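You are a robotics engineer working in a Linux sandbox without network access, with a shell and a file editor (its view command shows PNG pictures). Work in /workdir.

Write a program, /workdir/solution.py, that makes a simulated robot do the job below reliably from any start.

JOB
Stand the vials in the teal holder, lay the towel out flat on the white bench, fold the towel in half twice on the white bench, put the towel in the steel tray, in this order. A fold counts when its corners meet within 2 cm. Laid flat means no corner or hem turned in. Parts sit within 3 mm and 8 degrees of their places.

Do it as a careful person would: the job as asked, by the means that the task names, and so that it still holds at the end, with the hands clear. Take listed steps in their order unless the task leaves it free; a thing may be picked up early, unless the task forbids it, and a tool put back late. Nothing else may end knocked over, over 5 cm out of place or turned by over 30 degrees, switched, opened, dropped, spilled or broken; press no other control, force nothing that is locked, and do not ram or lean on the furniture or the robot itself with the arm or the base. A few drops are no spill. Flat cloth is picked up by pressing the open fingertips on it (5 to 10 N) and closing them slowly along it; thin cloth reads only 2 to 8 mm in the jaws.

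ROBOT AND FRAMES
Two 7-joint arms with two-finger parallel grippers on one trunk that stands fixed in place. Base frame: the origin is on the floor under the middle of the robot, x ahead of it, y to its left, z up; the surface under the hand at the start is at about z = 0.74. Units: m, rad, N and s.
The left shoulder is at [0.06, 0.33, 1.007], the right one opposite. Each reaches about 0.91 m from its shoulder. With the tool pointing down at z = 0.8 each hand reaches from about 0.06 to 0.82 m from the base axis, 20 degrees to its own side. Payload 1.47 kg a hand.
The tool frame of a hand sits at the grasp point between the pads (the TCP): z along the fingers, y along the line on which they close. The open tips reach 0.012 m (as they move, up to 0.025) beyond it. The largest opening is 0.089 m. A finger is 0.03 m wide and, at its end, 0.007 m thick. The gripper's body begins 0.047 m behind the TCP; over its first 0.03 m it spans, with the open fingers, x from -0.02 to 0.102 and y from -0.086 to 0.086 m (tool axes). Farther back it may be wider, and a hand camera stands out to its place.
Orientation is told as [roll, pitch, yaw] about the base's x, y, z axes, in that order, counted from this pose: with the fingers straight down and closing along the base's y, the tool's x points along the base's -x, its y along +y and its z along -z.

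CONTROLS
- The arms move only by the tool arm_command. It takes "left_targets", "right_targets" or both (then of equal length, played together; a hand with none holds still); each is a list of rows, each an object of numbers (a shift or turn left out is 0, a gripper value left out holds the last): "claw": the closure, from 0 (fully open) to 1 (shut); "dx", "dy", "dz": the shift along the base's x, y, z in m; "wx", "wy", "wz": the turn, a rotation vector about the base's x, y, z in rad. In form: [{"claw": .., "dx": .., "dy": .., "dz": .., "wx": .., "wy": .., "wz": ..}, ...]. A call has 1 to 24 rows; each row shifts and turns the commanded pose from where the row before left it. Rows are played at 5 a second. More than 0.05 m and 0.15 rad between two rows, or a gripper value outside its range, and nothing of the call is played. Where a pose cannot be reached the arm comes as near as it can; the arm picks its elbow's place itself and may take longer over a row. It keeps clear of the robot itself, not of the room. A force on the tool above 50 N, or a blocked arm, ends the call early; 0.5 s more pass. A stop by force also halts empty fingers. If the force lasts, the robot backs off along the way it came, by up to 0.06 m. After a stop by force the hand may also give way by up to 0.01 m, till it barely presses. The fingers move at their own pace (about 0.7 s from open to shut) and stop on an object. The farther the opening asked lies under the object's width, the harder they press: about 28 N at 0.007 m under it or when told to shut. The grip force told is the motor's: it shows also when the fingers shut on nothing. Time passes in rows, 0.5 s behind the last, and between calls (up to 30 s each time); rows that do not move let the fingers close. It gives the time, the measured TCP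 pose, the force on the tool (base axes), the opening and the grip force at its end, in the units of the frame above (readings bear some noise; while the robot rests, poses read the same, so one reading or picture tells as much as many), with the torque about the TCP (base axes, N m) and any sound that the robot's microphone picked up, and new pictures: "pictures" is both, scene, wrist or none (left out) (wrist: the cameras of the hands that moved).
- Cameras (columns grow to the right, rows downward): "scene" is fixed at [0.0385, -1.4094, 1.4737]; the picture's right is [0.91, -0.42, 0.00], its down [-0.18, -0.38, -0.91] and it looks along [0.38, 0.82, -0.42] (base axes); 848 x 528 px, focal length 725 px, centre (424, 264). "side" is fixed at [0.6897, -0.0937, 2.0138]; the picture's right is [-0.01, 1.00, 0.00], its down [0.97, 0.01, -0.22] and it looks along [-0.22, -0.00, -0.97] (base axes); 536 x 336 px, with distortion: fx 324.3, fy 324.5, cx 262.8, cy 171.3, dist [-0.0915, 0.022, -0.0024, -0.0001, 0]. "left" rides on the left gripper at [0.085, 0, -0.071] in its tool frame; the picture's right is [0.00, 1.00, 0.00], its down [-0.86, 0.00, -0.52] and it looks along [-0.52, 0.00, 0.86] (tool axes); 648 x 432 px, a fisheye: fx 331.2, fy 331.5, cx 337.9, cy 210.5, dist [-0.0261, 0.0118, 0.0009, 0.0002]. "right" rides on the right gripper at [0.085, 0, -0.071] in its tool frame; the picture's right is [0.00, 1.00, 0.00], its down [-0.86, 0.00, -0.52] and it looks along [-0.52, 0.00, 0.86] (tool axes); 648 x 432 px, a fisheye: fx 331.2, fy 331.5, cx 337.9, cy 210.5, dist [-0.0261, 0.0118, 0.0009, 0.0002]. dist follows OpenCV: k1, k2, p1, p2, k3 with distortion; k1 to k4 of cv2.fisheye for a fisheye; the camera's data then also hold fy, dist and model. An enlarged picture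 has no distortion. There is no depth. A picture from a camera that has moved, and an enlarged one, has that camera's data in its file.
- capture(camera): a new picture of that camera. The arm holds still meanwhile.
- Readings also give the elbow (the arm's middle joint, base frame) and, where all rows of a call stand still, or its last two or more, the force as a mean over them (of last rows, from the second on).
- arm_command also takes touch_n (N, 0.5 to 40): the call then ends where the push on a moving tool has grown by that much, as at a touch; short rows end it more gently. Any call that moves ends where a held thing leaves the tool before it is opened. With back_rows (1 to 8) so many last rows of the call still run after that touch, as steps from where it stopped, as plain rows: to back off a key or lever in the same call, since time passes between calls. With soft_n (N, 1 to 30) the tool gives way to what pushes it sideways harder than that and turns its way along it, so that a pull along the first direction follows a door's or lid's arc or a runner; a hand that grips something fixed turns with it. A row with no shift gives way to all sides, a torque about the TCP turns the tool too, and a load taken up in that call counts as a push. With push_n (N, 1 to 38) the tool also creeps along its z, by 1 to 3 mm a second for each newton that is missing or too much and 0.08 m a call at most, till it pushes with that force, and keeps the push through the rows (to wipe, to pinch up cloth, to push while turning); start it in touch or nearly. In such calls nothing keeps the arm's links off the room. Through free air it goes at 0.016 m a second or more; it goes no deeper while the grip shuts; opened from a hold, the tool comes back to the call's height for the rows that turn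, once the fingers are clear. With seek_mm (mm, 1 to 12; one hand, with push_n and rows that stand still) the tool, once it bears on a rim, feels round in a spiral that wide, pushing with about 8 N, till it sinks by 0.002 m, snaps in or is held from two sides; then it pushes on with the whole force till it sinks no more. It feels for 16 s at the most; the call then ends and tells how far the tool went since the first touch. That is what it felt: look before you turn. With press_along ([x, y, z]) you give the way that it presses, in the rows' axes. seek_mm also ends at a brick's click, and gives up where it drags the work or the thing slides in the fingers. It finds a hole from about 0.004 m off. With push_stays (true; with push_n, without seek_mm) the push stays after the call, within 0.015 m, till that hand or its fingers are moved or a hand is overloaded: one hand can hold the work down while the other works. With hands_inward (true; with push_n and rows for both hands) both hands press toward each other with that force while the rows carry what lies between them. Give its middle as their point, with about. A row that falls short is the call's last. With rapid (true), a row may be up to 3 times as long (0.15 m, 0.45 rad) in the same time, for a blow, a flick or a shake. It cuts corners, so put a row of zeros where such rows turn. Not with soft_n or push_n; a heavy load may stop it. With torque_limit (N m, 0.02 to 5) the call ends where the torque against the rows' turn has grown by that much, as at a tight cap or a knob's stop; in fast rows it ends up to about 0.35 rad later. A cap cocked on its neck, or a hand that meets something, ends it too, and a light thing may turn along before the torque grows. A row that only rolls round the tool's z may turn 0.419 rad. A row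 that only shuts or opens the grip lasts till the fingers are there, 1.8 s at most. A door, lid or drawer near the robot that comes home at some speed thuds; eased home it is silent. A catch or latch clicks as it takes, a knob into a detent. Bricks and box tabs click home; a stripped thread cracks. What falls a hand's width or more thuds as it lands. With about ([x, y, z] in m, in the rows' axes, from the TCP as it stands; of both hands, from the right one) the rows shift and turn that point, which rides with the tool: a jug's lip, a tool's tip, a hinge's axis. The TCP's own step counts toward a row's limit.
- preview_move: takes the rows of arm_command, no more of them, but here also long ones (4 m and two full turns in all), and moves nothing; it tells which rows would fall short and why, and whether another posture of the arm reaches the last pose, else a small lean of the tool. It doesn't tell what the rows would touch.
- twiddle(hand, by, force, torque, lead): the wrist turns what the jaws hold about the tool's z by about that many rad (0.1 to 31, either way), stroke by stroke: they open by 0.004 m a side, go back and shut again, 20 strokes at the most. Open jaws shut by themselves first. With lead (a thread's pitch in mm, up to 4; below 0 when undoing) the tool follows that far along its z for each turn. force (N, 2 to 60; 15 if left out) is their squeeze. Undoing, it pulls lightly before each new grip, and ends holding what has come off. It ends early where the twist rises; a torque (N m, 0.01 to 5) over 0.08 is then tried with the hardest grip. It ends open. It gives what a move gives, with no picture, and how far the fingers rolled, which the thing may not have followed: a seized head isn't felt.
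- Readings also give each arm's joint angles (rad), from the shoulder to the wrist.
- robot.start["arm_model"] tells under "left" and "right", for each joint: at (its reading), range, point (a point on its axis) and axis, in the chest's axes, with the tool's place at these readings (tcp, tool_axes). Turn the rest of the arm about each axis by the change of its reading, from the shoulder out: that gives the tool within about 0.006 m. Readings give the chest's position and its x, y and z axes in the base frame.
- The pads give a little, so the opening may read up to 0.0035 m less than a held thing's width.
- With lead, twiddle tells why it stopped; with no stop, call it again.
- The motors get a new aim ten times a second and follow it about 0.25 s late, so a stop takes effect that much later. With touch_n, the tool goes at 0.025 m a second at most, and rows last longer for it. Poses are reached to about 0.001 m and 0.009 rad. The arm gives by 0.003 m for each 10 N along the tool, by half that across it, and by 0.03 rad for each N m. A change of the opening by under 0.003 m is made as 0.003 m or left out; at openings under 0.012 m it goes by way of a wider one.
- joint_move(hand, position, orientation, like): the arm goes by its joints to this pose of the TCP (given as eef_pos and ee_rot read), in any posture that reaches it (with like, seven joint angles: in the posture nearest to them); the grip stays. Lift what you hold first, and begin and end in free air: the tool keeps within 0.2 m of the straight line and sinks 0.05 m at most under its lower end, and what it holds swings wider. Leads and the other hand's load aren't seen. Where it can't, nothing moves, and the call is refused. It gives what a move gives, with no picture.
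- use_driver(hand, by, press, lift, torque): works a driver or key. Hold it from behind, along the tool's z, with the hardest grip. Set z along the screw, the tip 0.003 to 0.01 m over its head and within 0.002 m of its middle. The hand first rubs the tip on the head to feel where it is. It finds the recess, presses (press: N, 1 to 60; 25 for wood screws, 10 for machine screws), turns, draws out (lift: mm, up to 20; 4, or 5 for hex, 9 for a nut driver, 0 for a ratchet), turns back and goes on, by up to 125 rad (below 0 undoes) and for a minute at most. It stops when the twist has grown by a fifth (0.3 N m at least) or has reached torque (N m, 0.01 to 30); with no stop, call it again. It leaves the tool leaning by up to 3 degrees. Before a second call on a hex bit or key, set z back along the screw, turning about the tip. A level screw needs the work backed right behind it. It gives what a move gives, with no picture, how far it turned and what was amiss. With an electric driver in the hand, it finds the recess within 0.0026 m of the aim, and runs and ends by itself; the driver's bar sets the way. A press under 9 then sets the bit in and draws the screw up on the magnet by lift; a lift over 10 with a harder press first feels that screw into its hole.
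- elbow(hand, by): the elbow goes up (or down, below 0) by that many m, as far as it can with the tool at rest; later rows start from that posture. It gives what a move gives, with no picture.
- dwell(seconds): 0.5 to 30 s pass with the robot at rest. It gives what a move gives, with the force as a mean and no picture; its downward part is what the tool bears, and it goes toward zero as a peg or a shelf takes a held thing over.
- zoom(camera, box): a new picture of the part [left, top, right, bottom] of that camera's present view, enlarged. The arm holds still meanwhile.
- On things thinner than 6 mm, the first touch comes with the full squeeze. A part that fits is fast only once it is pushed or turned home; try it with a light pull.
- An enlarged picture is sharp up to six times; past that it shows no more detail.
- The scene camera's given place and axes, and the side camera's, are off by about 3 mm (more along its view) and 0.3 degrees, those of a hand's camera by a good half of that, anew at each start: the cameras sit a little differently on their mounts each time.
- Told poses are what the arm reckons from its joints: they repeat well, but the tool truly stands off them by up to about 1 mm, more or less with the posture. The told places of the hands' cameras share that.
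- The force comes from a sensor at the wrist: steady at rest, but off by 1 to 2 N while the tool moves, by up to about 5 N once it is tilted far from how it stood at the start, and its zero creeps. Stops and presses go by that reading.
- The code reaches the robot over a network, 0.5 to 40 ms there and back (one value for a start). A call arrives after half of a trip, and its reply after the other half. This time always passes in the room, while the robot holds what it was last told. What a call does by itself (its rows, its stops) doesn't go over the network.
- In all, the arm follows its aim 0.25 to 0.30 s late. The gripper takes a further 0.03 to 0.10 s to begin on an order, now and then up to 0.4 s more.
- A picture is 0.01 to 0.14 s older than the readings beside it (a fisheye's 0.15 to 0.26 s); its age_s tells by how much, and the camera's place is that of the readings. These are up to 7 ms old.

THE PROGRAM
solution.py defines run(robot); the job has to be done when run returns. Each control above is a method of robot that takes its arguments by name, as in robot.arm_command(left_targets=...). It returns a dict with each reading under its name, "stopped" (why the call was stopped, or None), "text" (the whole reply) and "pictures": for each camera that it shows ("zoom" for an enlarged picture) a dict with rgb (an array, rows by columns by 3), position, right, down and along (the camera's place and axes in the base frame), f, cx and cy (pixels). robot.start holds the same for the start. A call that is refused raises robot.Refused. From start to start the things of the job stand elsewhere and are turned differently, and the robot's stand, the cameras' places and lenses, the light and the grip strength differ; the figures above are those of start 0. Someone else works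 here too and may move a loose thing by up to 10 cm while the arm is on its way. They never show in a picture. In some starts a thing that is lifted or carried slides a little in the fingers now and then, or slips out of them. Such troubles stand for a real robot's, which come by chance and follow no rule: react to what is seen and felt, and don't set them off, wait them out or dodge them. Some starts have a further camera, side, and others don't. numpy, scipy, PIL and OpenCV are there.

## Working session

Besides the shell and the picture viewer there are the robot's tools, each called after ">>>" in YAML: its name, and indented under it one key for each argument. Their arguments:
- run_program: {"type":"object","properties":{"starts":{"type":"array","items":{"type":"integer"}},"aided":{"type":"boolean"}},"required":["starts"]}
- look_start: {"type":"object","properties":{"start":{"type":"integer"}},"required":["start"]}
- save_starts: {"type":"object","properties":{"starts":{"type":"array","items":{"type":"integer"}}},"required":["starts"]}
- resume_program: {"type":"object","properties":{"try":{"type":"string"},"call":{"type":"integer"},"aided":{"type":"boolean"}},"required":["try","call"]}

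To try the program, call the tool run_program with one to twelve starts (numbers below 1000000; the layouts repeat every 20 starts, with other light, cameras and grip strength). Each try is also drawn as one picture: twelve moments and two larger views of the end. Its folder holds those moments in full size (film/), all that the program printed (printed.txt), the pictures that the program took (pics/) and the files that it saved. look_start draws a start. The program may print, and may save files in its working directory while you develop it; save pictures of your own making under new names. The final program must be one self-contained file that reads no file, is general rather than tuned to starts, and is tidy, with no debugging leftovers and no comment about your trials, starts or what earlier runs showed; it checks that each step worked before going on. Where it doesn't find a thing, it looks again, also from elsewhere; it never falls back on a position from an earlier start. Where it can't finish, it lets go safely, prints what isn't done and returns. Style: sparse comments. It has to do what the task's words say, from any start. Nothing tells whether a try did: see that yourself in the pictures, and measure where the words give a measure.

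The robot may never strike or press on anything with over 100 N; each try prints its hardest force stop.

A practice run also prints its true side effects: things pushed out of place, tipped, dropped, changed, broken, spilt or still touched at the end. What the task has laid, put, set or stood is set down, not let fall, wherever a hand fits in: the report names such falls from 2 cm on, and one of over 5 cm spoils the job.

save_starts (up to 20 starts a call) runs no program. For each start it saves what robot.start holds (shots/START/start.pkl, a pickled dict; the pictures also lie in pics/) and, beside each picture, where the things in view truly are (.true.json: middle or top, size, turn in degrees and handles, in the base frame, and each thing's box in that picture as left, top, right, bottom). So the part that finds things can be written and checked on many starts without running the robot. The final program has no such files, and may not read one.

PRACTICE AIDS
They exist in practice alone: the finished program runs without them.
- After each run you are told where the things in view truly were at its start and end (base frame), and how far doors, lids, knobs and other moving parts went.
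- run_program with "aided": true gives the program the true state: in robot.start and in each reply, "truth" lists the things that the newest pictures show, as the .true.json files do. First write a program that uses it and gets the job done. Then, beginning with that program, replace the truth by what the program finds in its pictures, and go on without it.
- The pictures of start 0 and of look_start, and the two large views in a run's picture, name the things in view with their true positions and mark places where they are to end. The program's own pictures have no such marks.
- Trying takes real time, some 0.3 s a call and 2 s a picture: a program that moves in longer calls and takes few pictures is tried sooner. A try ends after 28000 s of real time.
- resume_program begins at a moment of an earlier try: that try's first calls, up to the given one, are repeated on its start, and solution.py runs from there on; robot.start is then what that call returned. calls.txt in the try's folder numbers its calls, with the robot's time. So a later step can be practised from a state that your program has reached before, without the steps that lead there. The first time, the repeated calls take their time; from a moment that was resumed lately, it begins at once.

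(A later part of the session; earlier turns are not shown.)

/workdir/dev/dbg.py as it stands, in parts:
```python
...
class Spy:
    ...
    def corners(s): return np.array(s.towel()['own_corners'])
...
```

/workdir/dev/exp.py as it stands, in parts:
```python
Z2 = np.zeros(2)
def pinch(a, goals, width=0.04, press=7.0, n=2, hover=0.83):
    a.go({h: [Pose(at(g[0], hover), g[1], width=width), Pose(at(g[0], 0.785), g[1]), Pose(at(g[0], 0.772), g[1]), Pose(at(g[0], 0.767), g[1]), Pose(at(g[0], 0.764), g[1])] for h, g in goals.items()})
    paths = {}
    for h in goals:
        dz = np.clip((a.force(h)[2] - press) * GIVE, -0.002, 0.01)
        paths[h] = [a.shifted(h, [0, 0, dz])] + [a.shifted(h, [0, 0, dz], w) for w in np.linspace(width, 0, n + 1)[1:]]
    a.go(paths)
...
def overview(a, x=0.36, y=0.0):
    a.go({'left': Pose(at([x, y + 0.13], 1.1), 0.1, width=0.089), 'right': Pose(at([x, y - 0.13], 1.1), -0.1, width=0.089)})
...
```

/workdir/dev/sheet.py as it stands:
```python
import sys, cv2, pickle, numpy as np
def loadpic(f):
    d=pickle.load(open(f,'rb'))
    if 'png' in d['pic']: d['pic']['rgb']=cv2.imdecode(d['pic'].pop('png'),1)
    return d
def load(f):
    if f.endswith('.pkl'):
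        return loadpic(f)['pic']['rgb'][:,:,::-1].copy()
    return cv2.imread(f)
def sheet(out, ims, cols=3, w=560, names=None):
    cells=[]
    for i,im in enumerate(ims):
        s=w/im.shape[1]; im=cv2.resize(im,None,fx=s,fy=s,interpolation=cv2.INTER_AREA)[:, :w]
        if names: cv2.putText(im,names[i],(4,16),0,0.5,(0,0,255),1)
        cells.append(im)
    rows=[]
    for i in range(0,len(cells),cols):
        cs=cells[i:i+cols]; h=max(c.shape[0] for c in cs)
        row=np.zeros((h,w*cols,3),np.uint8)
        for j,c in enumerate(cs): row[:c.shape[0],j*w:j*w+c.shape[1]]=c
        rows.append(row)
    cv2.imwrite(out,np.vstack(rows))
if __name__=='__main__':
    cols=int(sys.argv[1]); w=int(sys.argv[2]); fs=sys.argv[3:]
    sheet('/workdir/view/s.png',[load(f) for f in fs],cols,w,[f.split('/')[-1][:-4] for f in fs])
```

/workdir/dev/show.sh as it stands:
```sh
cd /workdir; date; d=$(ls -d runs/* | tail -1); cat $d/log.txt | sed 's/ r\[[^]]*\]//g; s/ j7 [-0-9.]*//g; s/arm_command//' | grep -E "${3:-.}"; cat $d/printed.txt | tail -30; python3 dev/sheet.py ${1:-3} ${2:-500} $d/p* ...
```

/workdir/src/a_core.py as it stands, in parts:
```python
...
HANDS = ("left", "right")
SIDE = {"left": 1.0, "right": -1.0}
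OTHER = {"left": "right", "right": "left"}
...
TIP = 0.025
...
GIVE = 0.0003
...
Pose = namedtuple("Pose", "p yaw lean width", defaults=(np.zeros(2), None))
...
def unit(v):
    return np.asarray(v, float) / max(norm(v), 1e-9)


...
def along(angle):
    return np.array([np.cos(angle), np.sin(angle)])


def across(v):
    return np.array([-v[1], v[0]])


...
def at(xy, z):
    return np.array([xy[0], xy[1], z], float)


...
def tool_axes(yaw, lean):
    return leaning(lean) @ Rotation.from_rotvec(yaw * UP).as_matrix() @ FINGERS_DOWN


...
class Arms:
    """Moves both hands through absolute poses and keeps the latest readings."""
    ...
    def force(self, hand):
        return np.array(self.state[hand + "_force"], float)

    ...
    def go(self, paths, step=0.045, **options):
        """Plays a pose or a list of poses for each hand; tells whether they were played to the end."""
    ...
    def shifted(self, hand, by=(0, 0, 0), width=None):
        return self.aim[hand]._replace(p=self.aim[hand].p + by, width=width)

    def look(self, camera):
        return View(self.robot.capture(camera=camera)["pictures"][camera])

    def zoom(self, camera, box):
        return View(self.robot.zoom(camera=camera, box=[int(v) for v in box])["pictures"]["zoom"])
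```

>>> run_program:
  starts: [11]
  aided: true

```text
start 11: the program ran to its end; ended at 2 s after 16 calls; force stops 0; side effects: none; picture: runs/009_start11/film.png
truly, at the start (base frame, m): spore vial middle [0.411, 0.29, 0.774], turned -90.0 degrees; spore vial middle [0.411, 0.245, 0.774], turned -90.0 degrees; spore vial middle [0.411, 0.2, 0.774], turned -90.0 degrees; towel middle [0.623, 0.24, 0.761], its own corners [[0.623, 0.218, 0.741], [0.573, 0.117, 0.75], [0.696, 0.271, 0.741], [0.646, 0.386, 0.741]], 24% lying open; white bench top [0.693, -0.055, 0.74], turned -90.0 degrees; tray top [0.577, -0.365, 0.744], turned -90.0 degrees; steel tray middle [0.559, -0.365, 0.76], turned -90.0 degrees
truly, at the end (base frame, m): spore vial middle [0.411, 0.29, 0.774], turned -90.0 degrees; spore vial middle [0.411, 0.245, 0.774], turned -90.0 degrees; spore vial middle [0.411, 0.2, 0.774], turned -90.0 degrees; towel middle [0.623, 0.24, 0.761], its own corners [[0.623, 0.218, 0.741], [0.573, 0.117, 0.75], [0.696, 0.271, 0.741], [0.646, 0.386, 0.741]], 24% lying open; white bench top [0.693, -0.055, 0.74], turned -90.0 degrees; tray top [0.577, -0.365, 0.744], turned -90.0 degrees; steel tray middle [0.559, -0.365, 0.76], turned -90.0 degrees
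{'stopped': None, 'text': 'every row is in reach', 'every row is in reach': '', 'truth': [{'name': 'spore vial', 'centre': [0.411, 0.29, 0.774], 'size': [0.014, 0.014, 0.06], 'yaw': -90.0, 'tilt': 0, 'foot_top_z': [0.744, 0.804]}, {'name': 'spore vial', 'centre': [0.411, 0.245, 0.774], 'size': [0.014, 0.014, 0.06], 'yaw': -90.0, 'tilt': 0, 'foot_top_z': [0.744, 0.804]}, {'name': 'spore vial', 'centre': [0.411, 0.2, 0.774], 'size': [0.014, 0.014, 0.06], 'yaw': -90.0, 'tilt': 0, 'foot_top_z': [0.744, 0.804]}, {'name': 'towel', 'centre': [0.623, 0.24, 0.761], 'corners': [[0.755, 0.245, 0.753], [0.646, 0.386, 0.741], [0.545, 0.241, 0.762], [0.573, 0.117, 0.75]], 'top_z': 0.813, 'own_corners': [[0.623, 0.218, 0.741], [0.573, 0.117, 0.75], [0.696, 0.271, 0.741], [0.646, 0.386, 0.741]], 'lies_open': 0.24}, {'name': 'white bench', 'top': [0.693, -0.055, 0.74], 'size': [0.978, 0.668], 'yaw': -90.0}, {'name': 'tray', 'top': [0.577, -0.365, 0.744], 'size': [0.244, 0.244], 'yaw': -90.0}, {'name': 'steel tray', 'centre': [0.559, -0.365, 0.76], 'size': [0.25, 0.286, 0.04], 'yaw': -90.0, 'tilt': 0, 'foot_top_z': [0.74, 0.78]}], 'pictures': {}} 0.39420127868652344
0.33 -0.2 every row is in reach
0.33 -0.1 every row is in reach
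0.33 0.0 every row is in reach
0.33 0.1 every row is in reach
0.33 0.2 every row is in reach
0.39 -0.2 every row is in reach
0.39 -0.1 every row is in reach
0.39 0.0 every row is in reach
0.39 0.1 every row is in reach
0.39 0.2 every row is in reach
0.46 -0.2 left hand would fall short: row 3 (row 3: the arm is stretched; short by 0.111 m and 0.0 rad; no clear posture reaches the last pose from here; it does with the tool turned by [-0.367, -0.367, 0.0] ra
0.46 -0.1 every row is in reach
0.46 0.0 every row is in reach
0.46 0.1 every row is in reach
0.46 0.2 every row is in reach
```

```bash
cd /workdir && cat src/a_core.py dev/dbg.py dev/exp.py > solution.py; cat >> solution.py <<'EOF'
def run(robot):
    r = Spy(robot); a = Arms(r)
    overview(a, 0.42)
    far, near = 'left', 'right'
    for x0 in (0.39,):
        a.go({far: Pose(at([x0 + 0.15, 0.05], 0.86), SIDE[far] * np.pi, width=0.04), near: Pose(at([x0, -0.2], 0.86), 0.0, width=0.04)})
        for y in (-0.2, -0.1, 0.0, 0.1, 0.2):
            ok = a.go({far: Pose(at([x0 + 0.15, y], 0.86), SIDE[far] * np.pi), near: Pose(at([x0, y], 0.86), 0.0)})
            print(x0, y, ok, a.state['left_elbow'], a.state['right_elbow'])
            if y > -0.05: a.look('side')
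            if not ok: break
EOF
```

```text
(no output)
```

>>> run_program:
  starts: [11]

```text
start 11: the program ran to its end; ended at 17 s after 10 calls; force stops 0; side effects: none; picture: runs/010_start11/film.png
truly, at the start (base frame, m): spore vial middle [0.411, 0.29, 0.774], turned -90.0 degrees; spore vial middle [0.411, 0.245, 0.774], turned -90.0 degrees; spore vial middle [0.411, 0.2, 0.774], turned -90.0 degrees; towel middle [0.623, 0.24, 0.761], its own corners [[0.623, 0.218, 0.741], [0.573, 0.117, 0.75], [0.696, 0.271, 0.741], [0.646, 0.386, 0.741]], 24% lying open; white bench top [0.693, -0.055, 0.74], turned -90.0 degrees; tray top [0.577, -0.365, 0.744], turned -90.0 degrees; steel tray middle [0.559, -0.365, 0.76], turned -90.0 degrees
truly, at the end (base frame, m): spore vial middle [0.411, 0.29, 0.774], turned -90.0 degrees; spore vial middle [0.411, 0.245, 0.774], turned -90.0 degrees; spore vial middle [0.411, 0.2, 0.774], turned -90.0 degrees; towel middle [0.623, 0.24, 0.761], its own corners [[0.623, 0.218, 0.741], [0.573, 0.117, 0.75], [0.696, 0.271, 0.741], [0.646, 0.386, 0.741]], 24% lying open; white bench top [0.693, -0.055, 0.74], turned -90.0 degrees; tray top [0.577, -0.365, 0.744], turned -90.0 degrees; measuring flask middle [0.959, 0.345, 0.845], turned -80.0 degrees
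0.39 -0.2 True [0.2509, 0.1129, 1.08] [0.0858, -0.4181, 1.29]
0.39 -0.1 True [0.2201, 0.166, 1.1971] [0.104, -0.332, 1.3008]
0.39 0.0 True [0.221, 0.2431, 1.2421] [0.091, -0.23, 1.2861]
0.39 0.1 True [0.2189, 0.3252, 1.259] [0.09, -0.1581, 1.2482]
0.39 0.2 True [0.2061, 0.41, 1.254] [0.1089, -0.1041, 1.1949]
```

```bash
sh /workdir/dev/show.sh 3 500 '!!' | head -5
```

```text
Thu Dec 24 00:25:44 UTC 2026
0.39 -0.2 True [0.2509, 0.1129, 1.08] [0.0858, -0.4181, 1.29]
0.39 -0.1 True [0.2201, 0.166, 1.1971] [0.104, -0.332, 1.3008]
0.39 0.0 True [0.221, 0.2431, 1.2421] [0.091, -0.23, 1.2861]
0.39 0.1 True [0.2189, 0.3252, 1.259] [0.09, -0.1581, 1.2482]
```

View /workdir/view/s.png

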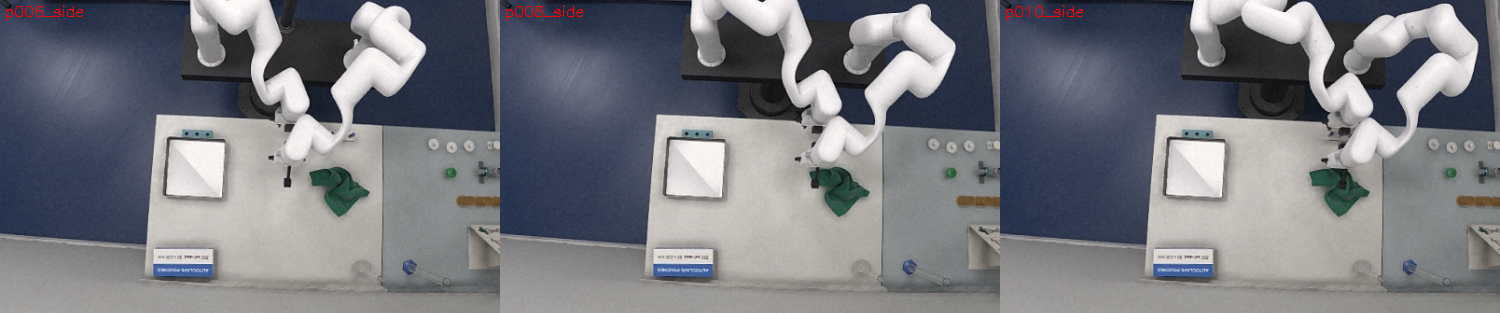

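```bash
cd /workdir && cat >> dev/exp.py <<'EOF'
def tips(xyz, yaw, lean=Z2, width=None):
    return Pose(xyz - TIP * tool_axes(yaw, lean)[:, 2], yaw, lean, width)
def fold(a, src, dst, yaws, bite, lean=0.0, inset=0.013, w=0.04, zend=0.746):
    d = unit(sum(dst[h] - src[h] for h in HANDS))
    inw = {h: unit(src[OTHER[h]] - src[h]) for h in HANDS}
    p0 = {h: src[h] + inw[h] * inset + d * (bite[h] - w / 2) for h in HANDS}
    p1 = {h: dst[h] + inw[h] * (inset + 0.001) - d * bite[h] for h in HANDS}
    pinch(a, {h: (p0[h], yaws[h]) for h in HANDS}, n=1, width=w)
    def arc(h):
        out = []
        for t in np.linspace(0, np.pi, 17)[1:]:
            s = (1 - np.cos(t)) / 2
            out.append(tips(at(p0[h] + s * (p1[h] - p0[h]), zend + 0.13 * np.sin(t) ** 1.3), yaws[h], -d * lean * max(0, 2 * t / np.pi - 1)))
        return out
    a.go({h: arc(h) for h in HANDS})
EOF
cat src/a_core.py dev/dbg.py dev/exp.py > solution.py; cat >> solution.py <<'EOF'
def run(robot):
    r = Spy(robot); a = Arms(r)
    a.go({'left': Pose(at([0.66, 0.16], 0.85), 1.57, width=0.04), 'right': Pose(at([0.66, -0.16], 0.85), -1.57, width=0.04)})
    a.look('left'); c = r.corners()[:, :2]
    fold(a, dict(left=c[3], right=c[0]), dict(left=c[2], right=c[1]), dict(left=1.57, right=-1.57), dict(left=0.018, right=0.026))
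    a.look('right'); a.look('left')
    a.go({h: a.shifted(h, width=0.05) for h in HANDS})
    a.look('right'); a.look('left')
    a.go({h: a.shifted(h, [0, 0, 0.08]) for h in HANDS})
    a.look('right'); a.look('left')
    overview(a, 0.38)
    a.look('right')
EOF
```

```text
(no output)
```

>>> resume_program:
  try: "007_start16"
  call: 32
  aided: true

```text
start 16: the program ran to its end; ended at 80 s after 15 calls; force stops 0; side effects: none; picture: runs/011_start16/film.png
truly, at the start (base frame, m): spore vial middle [0.261, 0.24, 0.774], turned -90.0 degrees; spore vial middle [0.261, 0.195, 0.774], turned -90.0 degrees; spore vial middle [0.261, 0.15, 0.774], turned -90.0 degrees; towel middle [0.473, 0.19, 0.761], its own corners [[0.473, 0.168, 0.741], [0.423, 0.067, 0.75], [0.546, 0.221, 0.741], [0.496, 0.336, 0.741]], 24% lying open; white bench top [0.543, -0.105, 0.74], turned -90.0 degrees; tray top [0.427, -0.415, 0.744], turned -90.0 degrees; steel tray middle [0.409, -0.415, 0.76], turned -90.0 degrees
truly, at the end (base frame, m): spore vial middle [0.261, 0.24, 0.774], turned -90.0 degrees; spore vial middle [0.261, 0.195, 0.774], turned -90.0 degrees; spore vial middle [0.261, 0.15, 0.774], turned -90.0 degrees; towel middle [0.433, 0.005, 0.743], its own corners [[0.34, -0.167, 0.751], [0.355, -0.17, 0.741], [0.368, 0.187, 0.741], [0.351, 0.182, 0.741]], 51% lying open; white bench top [0.543, -0.105, 0.74], turned -90.0 degrees; tray top [0.427, -0.415, 0.744], turned -90.0 degrees
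```

```bash
sh /workdir/dev/show.sh 3 480 | sed "s/{'camera'://"
```

```text
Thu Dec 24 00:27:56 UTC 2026
1  4s t=68.1 L n11 [0.6594,0.1597,0.8503] F[-0.5,0.0,-0.4] w0.0397 R n11 [0.6605,-0.16,0.8501] F[0.0,-0.1,0.2] w0.0397 
2 capture 3s  'left'} [[0.687,-0.168,0.751],[0.343,-0.172,0.741],[0.346,0.186,0.741],[0.692,0.166,0.755]] open 0.95 top 0.759
3  5s t=69.8 L n5 [0.6932,0.1522,0.7656] F[0.4,0.2,2.3] w0.0400 R n5 [0.6821,-0.1552,0.7658] F[0.4,0.2,3.1] w0.0397 
4  7s t=71.1 L n2 [0.6935,0.1517,0.7659] F[-1.0,-0.3,5.0] w0.0016 R n2 [0.6832,-0.1551,0.7663] F[-0.2,-0.1,5.4] w0.0024 
5  22s t=74.9 L n16 [0.3626,0.1705,0.7717] F[-0.5,-2.4,0.1] w0.0016 R n16 [0.3695,-0.1579,0.7711] F[-0.3,2.2,1.2] w0.0024 
6 capture 3s  'right'} [[0.37,-0.162,0.751],[0.357,-0.171,0.741],[0.37,0.188,0.741],[0.363,0.183,0.758]] open 0.47 top 0.763
7 capture 2s  'left'} [[0.37,-0.162,0.751],[0.357,-0.171,0.741],[0.37,0.188,0.741],[0.363,0.183,0.758]] open 0.47 top 0.763
8  5s t=76.1 L n1 [0.3631,0.1714,0.7713] F[-0.2,-0.5,0.0] w0.0499 R n1 [0.3699,-0.1587,0.7714] F[0.1,-0.1,0.2] w0.0496 
9 capture 2s  'right'} [[0.346,-0.16,0.768],[0.355,-0.17,0.741],[0.368,0.187,0.741],[0.365,0.184,0.741]] open 0.5 top 0.768
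10 capture 2s  'left'} [[0.346,-0.16,0.768],[0.355,-0.17,0.741],[0.368,0.187,0.741],[0.365,0.184,0.741]] open 0.5 top 0.768
11  4s t=77.3 L n2 [0.3626,0.1716,0.8513] F[-0.2,0.1,-0.3] w0.0499 R n2 [0.3702,-0.1593,0.8512] F[-0.1,-0.3,-0.1] w0.0496 
12 capture 2s  'right'} [[0.34,-0.167,0.751],[0.355,-0.17,0.741],[0.368,0.187,0.741],[0.351,0.182,0.741]] open 0.51 top 0.756
13 capture 1s  'left'} [[0.34,-0.167,0.751],[0.355,-0.17,0.741],[0.368,0.187,0.741],[0.351,0.182,0.741]] open 0.51 top 0.756
14  3s t=80.1 L n11 [0.3795,0.1294,1.0997] F[0.1,-0.2,0.1] w0.0888 R n11 [0.3807,-0.1309,1.0995] F[0.1,-0.3,0.0] w0.0883 
15 capture 2s  'right'} [[0.34,-0.167,0.751],[0.355,-0.17,0.741],[0.368,0.187,0.741],[0.351,0.182,0.741]] open 0.51 top 0.756
```

View /workdir/view/s.png

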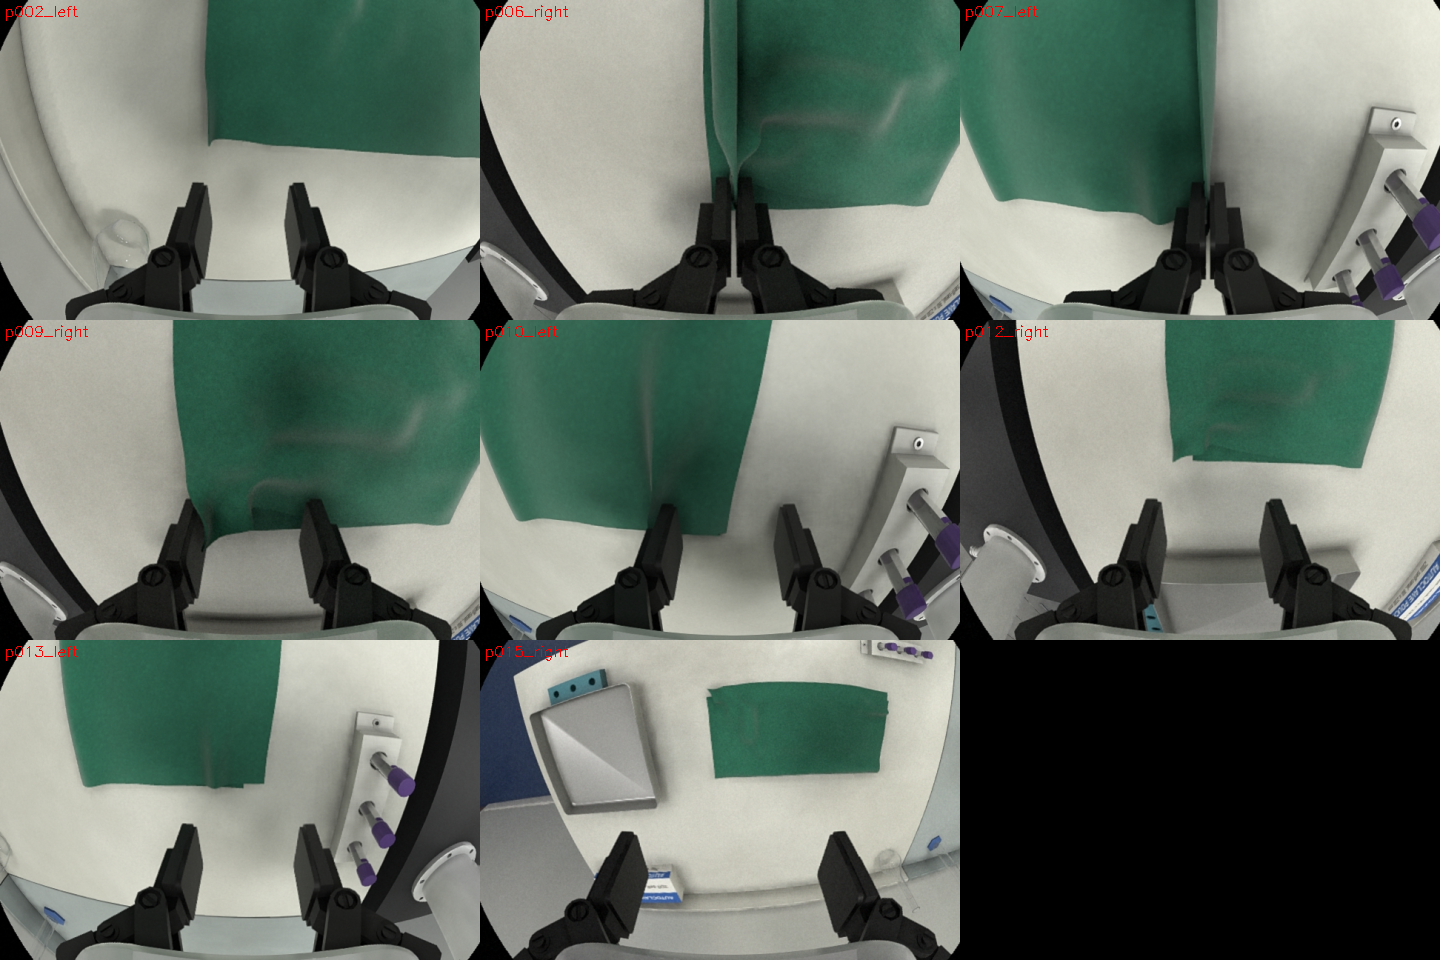

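```bash
cd /workdir && cat src/a_core.py dev/dbg.py dev/exp.py > solution.py; cat >> solution.py <<'EOF'
def run(robot):
    r = Spy(robot); a = Arms(r)
    A = np.array
    a.go({'left': Pose(at([0.53, 0.05], 0.9), np.pi, width=0.035), 'right': Pose(at([0.37, -0.2], 0.85), 0, width=0.035)})
    fold(a, dict(left=A([0.528, -0.17]), right=A([0.354, -0.169])), dict(left=A([0.534, 0.177]), right=A([0.36, 0.175])), dict(left=np.pi, right=0), dict(left=0.024, right=0.024), w=0.034, zend=0.748)
    a.look('right'); a.look('left')
    a.go({h: [a.shifted(h, width=0.05), a.shifted(h, [0, 0, 0.08])] for h in HANDS})
    a.look('right'); a.look('left')
    overview(a, 0.38, 0.1)
    a.look('right')
EOF
```

```text
(no output)
```

>>> resume_program:
  try: "011_start16"
  call: 46
  aided: true

```text
start 16: the program ran to its end; ended at 101 s after 11 calls; force stops 0; side effects: none; picture: runs/012_start16/film.png
truly, at the start (base frame, m): spore vial middle [0.261, 0.24, 0.774], turned -90.0 degrees; spore vial middle [0.261, 0.195, 0.774], turned -90.0 degrees; spore vial middle [0.261, 0.15, 0.774], turned -90.0 degrees; towel middle [0.473, 0.19, 0.761], its own corners [[0.473, 0.168, 0.741], [0.423, 0.067, 0.75], [0.546, 0.221, 0.741], [0.496, 0.336, 0.741]], 24% lying open; white bench top [0.543, -0.105, 0.74], turned -90.0 degrees; tray top [0.427, -0.415, 0.744], turned -90.0 degrees; steel tray middle [0.409, -0.415, 0.76], turned -90.0 degrees
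truly, at the end (base frame, m): spore vial middle [0.261, 0.24, 0.774], turned -90.0 degrees; spore vial middle [0.261, 0.195, 0.774], turned -90.0 degrees; spore vial middle [0.261, 0.15, 0.774], turned -90.0 degrees; towel middle [0.441, 0.077, 0.745], its own corners [[0.33, 0.164, 0.748], [0.499, 0.005, 0.766], [0.374, 0.174, 0.741], [0.355, 0.17, 0.741]], 28% lying open; white bench top [0.543, -0.105, 0.74], turned -90.0 degrees; tray top [0.427, -0.415, 0.744], turned -90.0 degrees
```

```bash
sh /workdir/dev/show.sh 3 480 | sed "s/{'camera'://"
```

```text
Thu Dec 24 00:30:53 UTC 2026
1  6s t=85.1 L n22 [0.5298,0.0496,0.8999] F[0.3,0.1,-0.2] w0.0347 R n22 [0.3692,-0.2006,0.8513] F[-0.1,0.0,0.1] w0.0352 
2  6s t=87.5 L n9 [0.514,-0.1633,0.766] F[0.2,-0.4,3.0] w0.0347 R n9 [0.3678,-0.1613,0.7667] F[-1.1,0.0,5.8] w0.0355 
3  10s t=88.8 L n2 [0.515,-0.164,0.7664] F[-0.5,0.2,5.4] w0.0016 R n2 [0.3687,-0.16,0.7673] F[0.1,1.6,8.4] w0.0072 
4  27s t=93.0 L n16 [0.5183,0.1404,0.8099] F[0.0,-0.2,-0.3] w0.0016 R n16 [0.3737,0.1253,0.8324] F[0.1,-0.2,0.1] w0.0016  !! right hand out of reach,approached as far as the arm can: row 14 (row 14: joint 1 at its end (1 is at the shoulder); short by 0.026 m and 0.0 rad)
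5 capture 3s  'right'} [[0.341,0.122,0.811],[0.499,0.002,0.766],[0.374,0.174,0.741],[0.356,0.17,0.741]] open 0.27 top 0.815
6 capture 2s  'left'} [[0.341,0.122,0.811],[0.499,0.002,0.766],[0.374,0.174,0.741],[0.356,0.17,0.741]] open 0.27 top 0.815
7  6s t=95.4 L n3 [0.5178,0.1404,0.8897] F[-0.1,-0.4,0.2] w0.0496 R n3 [0.3744,0.125,0.9126] F[-0.1,-0.1,0.0] w0.0499 
8 capture 2s  'right'} [[0.33,0.164,0.748],[0.499,0.005,0.766],[0.374,0.174,0.741],[0.355,0.17,0.741]] open 0.28 top 0.766
9 capture 2s  'left'} [[0.33,0.164,0.748],[0.499,0.005,0.766],[0.374,0.174,0.741],[0.355,0.17,0.741]] open 0.28 top 0.766
10  6s t=100.9 L n22 [0.3793,0.2308,1.0987] F[-0.1,-0.7,-0.7] w0.0883 R n22 [0.3808,-0.0319,1.0999] F[0.1,0.0,0.1] w0.0888 
11 capture 2s  'right'} [[0.33,0.164,0.748],[0.499,0.005,0.766],[0.374,0.174,0.741],[0.355,0.17,0.741]] open 0.28 top 0.766
```

View /workdir/view/s.png

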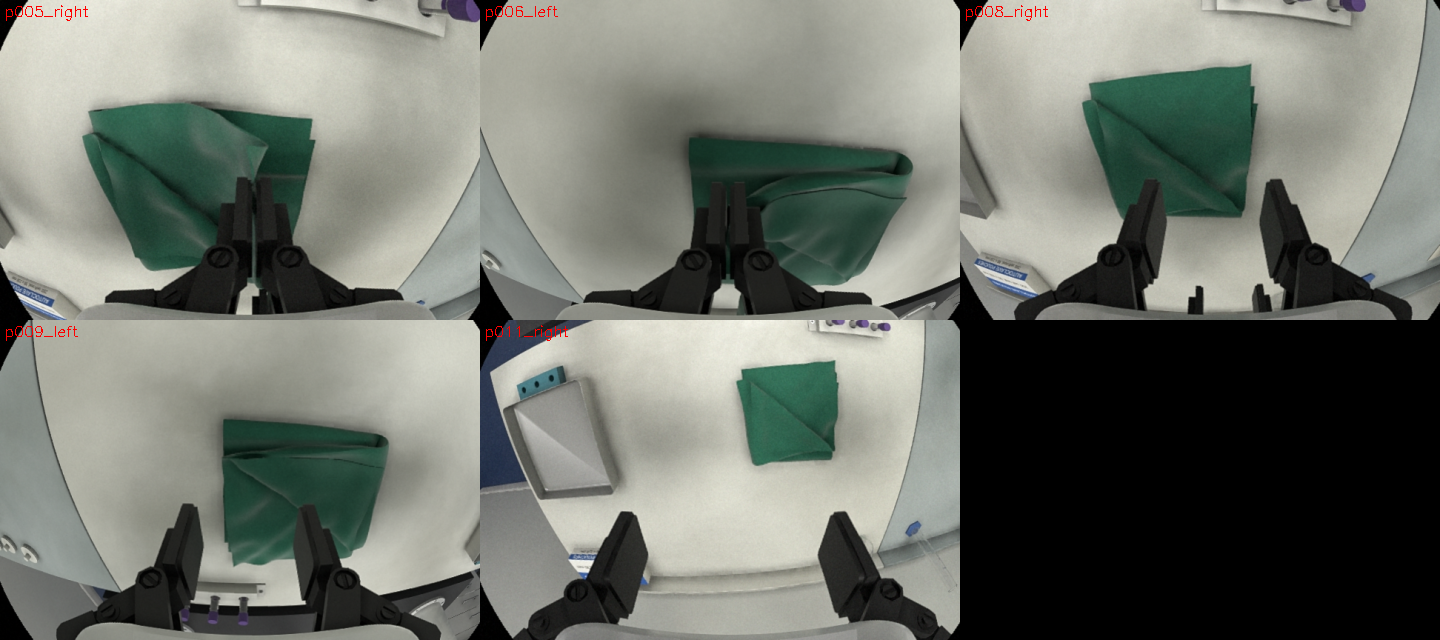

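```bash
cd /workdir && cat src/a_core.py dev/dbg.py dev/exp.py > solution.py; cat >> solution.py <<'EOF'
def run(robot):
    r = Spy(robot); a = Arms(r)
    A = np.array
    print(a.state['left_joint angles'], a.state['right_joint angles'])
    a.look('left')
    def inner():
        c = r.corners()
        return A([max(c[2, 0], c[3, 0]), min(c[2, 1], c[3, 1])]), A([max(c[0, 0], c[1, 0]), max(c[0, 1], c[1, 1])])
    for (dl, yl), (dr, yr), w, n in [(([0.018, -0.018], 2.36), ([0.016, 0.024], 0.0), 0.036, 1), (([0.016, -0.016], 0.1), ([0.014, 0.014], -2.36), 0.028, 1)]:
        L, R = inner()
        pinch(a, {'left': (L + dl, yl), 'right': (R + dr, yr)}, width=w, n=n)
        r.dwell(seconds=0.5)
        a.go({h: [a.shifted(h, [0, 0, 0.01]), a.shifted(h, [0.02, -0.03 * SIDE[h], 0.09])] for h in HANDS}, step=0.03)
        a.look('left'); a.look('right')
        a.go({h: [a.shifted(h, [-0.025, 0.035 * SIDE[h], -0.08]), a.shifted(h, [-0.025, 0.035 * SIDE[h], -0.088]), a.shifted(h, [-0.025, 0.035 * SIDE[h], -0.088], width=0.04), a.shifted(h, [-0.025, 0.035 * SIDE[h], 0])] for h in HANDS}, step=0.03)
        a.look('left'); a.look('right')
EOF
```

```text
(no output)
```

>>> resume_program:
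  try: "011_start16"
  call: 46
  aided: true

```text
start 16: the program ran to its end; ended at 110 s after 19 calls; force stops 1, the hardest at 50 N; side effects: none; picture: runs/013_start16/film.png
truly, at the start (base frame, m): spore vial middle [0.261, 0.24, 0.774], turned -90.0 degrees; spore vial middle [0.261, 0.195, 0.774], turned -90.0 degrees; spore vial middle [0.261, 0.15, 0.774], turned -90.0 degrees; towel middle [0.473, 0.19, 0.761], its own corners [[0.473, 0.168, 0.741], [0.423, 0.067, 0.75], [0.546, 0.221, 0.741], [0.496, 0.336, 0.741]], 24% lying open; white bench top [0.543, -0.105, 0.74], turned -90.0 degrees; tray top [0.427, -0.415, 0.744], turned -90.0 degrees; steel tray middle [0.409, -0.415, 0.76], turned -90.0 degrees
truly, at the end (base frame, m): spore vial middle [0.261, 0.24, 0.774], turned -90.0 degrees; spore vial middle [0.261, 0.195, 0.774], turned -90.0 degrees; spore vial middle [0.261, 0.15, 0.774], turned -90.0 degrees; towel middle [0.425, -0.014, 0.743], its own corners [[0.345, -0.188, 0.763], [0.352, -0.193, 0.741], [0.356, 0.166, 0.741], [0.328, 0.158, 0.741]], 51% lying open; white bench top [0.543, -0.105, 0.74], turned -90.0 degrees; tray top [0.427, -0.415, 0.744], turned -90.0 degrees; steel tray middle [0.409, -0.415, 0.76], turned -90.0 degrees
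[0.906, -0.351, -0.278, 1.997, -0.096, 1.487, -2.393] [1.621, -0.541, -0.782, 1.984, -0.375, 1.559, -2.124]
```

```bash
cd /workdir; rm $(ls -d runs/* | tail -1)/p001*; sh /workdir/dev/show.sh 4 400 | sed "s/{'camera'://" | grep -v "'right'"
```

```text
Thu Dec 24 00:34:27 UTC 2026
1 capture 2s  'left'} [[0.34,-0.167,0.751],[0.355,-0.17,0.741],[0.368,0.187,0.741],[0.351,0.182,0.741]] open 0.51 top 0.756
2  8s t=84.8 L n20 [0.3864,0.1642,0.7668] F[-1.6,0.4,8.6] w0.0360 R n20 [0.3716,-0.1419,0.7661] F[-1.1,-0.9,6.2] w0.0368 
3  33s t=90.6 L n2 [0.3872,0.163,0.767] F[-0.1,-1.0,6.2] w0.0013 R n2 [0.3728,-0.1403,0.7667] F[-0.5,2.4,7.9] w0.0035 
4 dwell 6s t=91.6 L n0 [0.3872,0.163,0.767] F[-0.2,-1.2,6.0] w0.0013 R n0 [0.3728,-0.1404,0.7667] F[-0.5,2.4,8.0] w0.0035 {'seconds': 0.5}
5  6s t=92.7 L n4 [0.4008,0.1421,0.8351] F[-0.2,-0.3,-0.3] w0.0003 R n4 [0.3861,-0.1206,0.8355] F[0.0,0.0,0.0] w0.0032  !! stopped in row 4 (left hand): the held thing left the tool; the commanded pose is now the measured one
6 capture 2s  'left'} [[0.365,-0.107,0.84],[0.351,-0.172,0.741],[0.366,0.179,0.741],[0.341,0.17,0.741]] open 0.49 top 0.84
8  8s t=94.3 L n9 [0.3803,0.1716,0.7665] F[-0.3,-0.3,1.3] w0.0403 R n9 [0.3667,-0.1496,0.767] F[-0.2,0.3,2.8] w0.0032  !! stops so far: 1,the hardest at 50 N | stopped in row 6 (right hand): the force on the tool passed its limit at 50 N (the readings are from after the stop); the commanded pose is now the measured one
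9 capture 2s  'left'} [[0.333,-0.143,0.772],[0.346,-0.172,0.741],[0.352,0.159,0.741],[0.325,0.149,0.741]] open 0.49 top 0.772
11  18s t=99.2 L n21 [0.3695,0.1317,0.7675] F[-1.3,0.7,7.2] w0.0285 R n21 [0.3605,-0.129,0.7674] F[-1.5,0.0,6.3] w0.0285  !! stops so far: 1,the hardest at 50 N
12  30s t=104.9 L n2 [0.3697,0.1316,0.767] F[-0.5,0.0,5.6] w0.0000 R n2 [0.361,-0.1286,0.7673] F[0.1,0.1,5.9] w0.0024  !! stops so far: 1,the hardest at 50 N
13 dwell 6s t=105.9 L n0 [0.3697,0.1316,0.767] F[-0.5,-0.1,5.4] w0.0000 R n0 [0.361,-0.1286,0.7673] F[0.0,0.1,5.9] w0.0024 {'seconds': 0.5} !! stops so far: 1,the hardest at 50 N
14  7s t=107.3 L n4 [0.3887,0.1024,0.8553] F[0.2,-0.9,-0.3] w0.0000 R n4 [0.3801,-0.0998,0.8551] F[0.4,-0.1,0.0] w0.0024  !! stops so far: 1,the hardest at 50 N
15 capture 2s  'left'} [[0.333,-0.131,0.826],[0.344,-0.181,0.741],[0.356,0.159,0.741],[0.329,0.152,0.741]] open 0.47 top 0.841
17  12s t=110.3 L n9 [0.363,0.1375,0.8547] F[-0.4,-0.1,-0.5] w0.0400 R n9 [0.3546,-0.1347,0.8549] F[0.1,-0.3,-0.1] w0.0403  !! stops so far: 1,the hardest at 50 N
18 capture 2s  'left'} [[0.345,-0.188,0.763],[0.352,-0.193,0.741],[0.356,0.166,0.741],[0.328,0.158,0.741]] open 0.51 top 0.764
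[0.906, -0.351, -0.278, 1.997, -0.096, 1.487, -2.393] [1.621, -0.541, -0.782, 1.984, -0.375, 1.559, -2.124]
```

View /workdir/view/s.png

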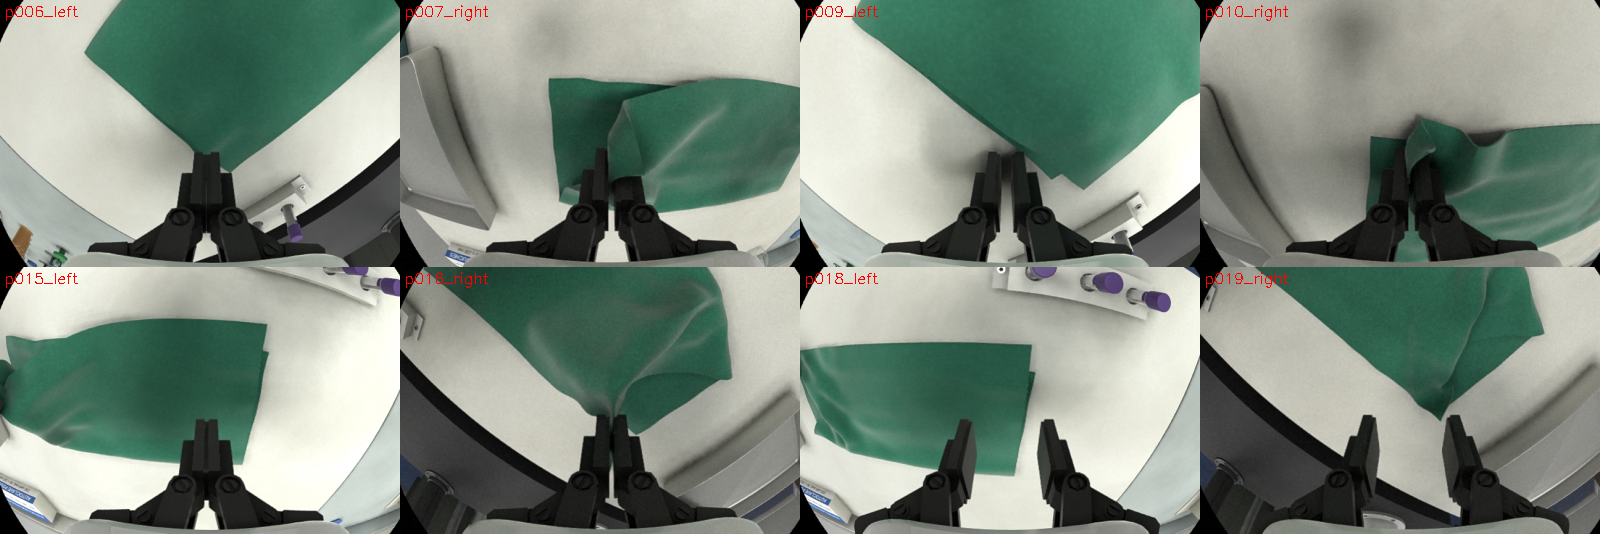

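```bash
cd /workdir && cat >> dev/exp.py <<'EOF'
def reach_of(w): return 0.012 + np.sqrt(0.055 ** 2 - (w / 2 - 0.0089) ** 2) - 0.042
def land(a, goals, press):
    """goals: hand -> (xy, yaw, lean, width)"""
    def P(g, z):
        xy, yaw, lean, w = g
        return Pose(at(xy, z + (w / 2 + 0.004) * abs(lean @ across(along(yaw)))) - reach_of(w) * tool_axes(yaw, lean)[:, 2], yaw, lean, w)
    a.go({h: [P(g, z) for z in (0.80, 0.76, 0.748, 0.743, 0.740)] for h, g in goals.items()})
    trim(a, press)
def trim(a, press):
    a.go({h: a.shifted(h, [0, 0, np.clip((a.force(h)[2] - f) * GIVE, -0.004, 0.01)]) for h, f in press.items()})
def tipzoom(a):
    for h in HANDS: a.zoom(h, [338 - 120, 255 - 110, 338 + 120, 255 + 50])
EOF
cat src/a_core.py dev/dbg.py dev/exp.py > solution.py; cat >> solution.py <<'EOF'
def run(robot):
    r = Spy(robot); a = Arms(r)
    A = np.array
    L, R = A([0.368, 0.182]), A([0.355, -0.169])
    land(a, {'left': (L + [0.016, -0.04], 0.05, Z2, 0.056), 'right': (R + [0.008, 0.018], 0.0, A([0, 0.07]), 0.05)}, dict(left=10, right=8))
    tipzoom(a)
    for wl, wr, dz in ((0.03, 0.03, 0.0025), (0.014, 0.014, 0.0004), (0, 0, 0)):
        a.go({'left': a.shifted('left', [0, 0, dz], wl), 'right': a.shifted('right', [0, 0, dz * 0.7 - 0.0006], wr)})
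        tipzoom(a)
    a.go({h: [a.shifted(h, [0, 0, 0.01]), a.shifted(h, [0.0, -0.02 * SIDE[h], 0.07])] for h in HANDS}, step=0.03)
    tipzoom(a)
EOF
```

```text
(no output)
```

>>> resume_program:
  try: "011_start16"
  call: 46
  aided: true

```text
start 16: the program ran to its end; ended at 94 s after 16 calls; force stops 0; side effects: ac towel is still touched; picture: runs/014_start16/film.png
truly, at the start (base frame, m): spore vial middle [0.261, 0.24, 0.774], turned -90.0 degrees; spore vial middle [0.261, 0.195, 0.774], turned -90.0 degrees; spore vial middle [0.261, 0.15, 0.774], turned -90.0 degrees; towel middle [0.473, 0.19, 0.761], its own corners [[0.473, 0.168, 0.741], [0.423, 0.067, 0.75], [0.546, 0.221, 0.741], [0.496, 0.336, 0.741]], 24% lying open; white bench top [0.543, -0.105, 0.74], turned -90.0 degrees; tray top [0.427, -0.415, 0.744], turned -90.0 degrees; steel tray middle [0.409, -0.415, 0.76], turned -90.0 degrees
truly, at the end (base frame, m): spore vial middle [0.261, 0.24, 0.774], turned -90.0 degrees; spore vial middle [0.261, 0.195, 0.774], turned -90.0 degrees; spore vial middle [0.261, 0.15, 0.774], turned -90.0 degrees; towel middle [0.418, 0.009, 0.773], its own corners [[0.335, -0.137, 0.816], [0.355, -0.131, 0.812], [0.362, 0.121, 0.773], [0.347, 0.13, 0.796]], 38% lying open; white bench top [0.543, -0.105, 0.74], turned -90.0 degrees; tray top [0.427, -0.415, 0.744], turned -90.0 degrees; steel tray middle [0.409, -0.415, 0.76], turned -90.0 degrees
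```

```bash
cd /workdir; sh /workdir/dev/show.sh 4 400 | sed "s/{'camera'://; s/,'box[^}]*}//" | grep -v "'right'"; d=$(ls -d runs/* | tail -1); python3 dev/sheet.py 5 340 $(ls $d/p*.pkl | awk 'NR%2==1') $(ls $d/p*.pkl | awk 'NR%2==0')
```

```text
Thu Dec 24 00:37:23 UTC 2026
1  5s t=82.9 L n11 [0.3845,0.1415,0.7641] F[-1.8,0.1,5.9] w0.0563 R n11 [0.363,-0.1527,0.765] F[-0.3,-1.3,2.3] w0.0496 
2  4s t=83.7 L n1 [0.3847,0.1412,0.764] F[-1.9,0.8,8.3] w0.0563 R n1 [0.3631,-0.1523,0.7648] F[-1.8,-1.3,7.3] w0.0499 
3 zoom 2s  'left' [[0.336,-0.164,0.749],[0.355,-0.17,0.741],[0.368,0.186,0.74],[0.346,0.18,0.741]] open 0.52 top 0.756
5  7s t=85.1 L n1 [0.3859,0.1408,0.7674] F[-0.2,0.3,9.1] w0.0291 R n1 [0.364,-0.1519,0.7662] F[-0.5,-0.2,7.7] w0.0280 
6 zoom 2s  'left' [[0.337,-0.171,0.752],[0.357,-0.163,0.741],[0.37,0.171,0.74],[0.349,0.169,0.741]] open 0.5 top 0.756
8  8s t=86.3 L n1 [0.3859,0.1393,0.7676] F[-0.4,-2.8,8.4] w0.0131 R n1 [0.3647,-0.1493,0.7666] F[-0.7,3.5,9.1] w0.0136 
9 zoom 2s  'left' [[0.335,-0.153,0.753],[0.358,-0.154,0.741],[0.37,0.16,0.741],[0.35,0.159,0.741]] open 0.48 top 0.762
11  38s t=91.9 L n1 [0.3856,0.1371,0.7679] F[-0.8,-7.7,6.3] w0.0067 R n1 [0.3651,-0.1466,0.7667] F[0.3,8.1,9.6] w0.0032 
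12 zoom 2s  'left' [[0.338,-0.149,0.748],[0.357,-0.146,0.746],[0.37,0.159,0.741],[0.35,0.154,0.741]] open 0.47 top 0.765
14  13s t=93.9 L n4 [0.3839,0.1223,0.8336] F[-0.4,-1.0,-0.9] w0.0045 R n4 [0.3632,-0.1321,0.8332] F[0.0,0.2,-0.1] w0.0032 
15 zoom 2s  'left' [[0.335,-0.137,0.816],[0.355,-0.131,0.812],[0.362,0.121,0.773],[0.347,0.13,0.796]] open 0.38 top 0.832
```

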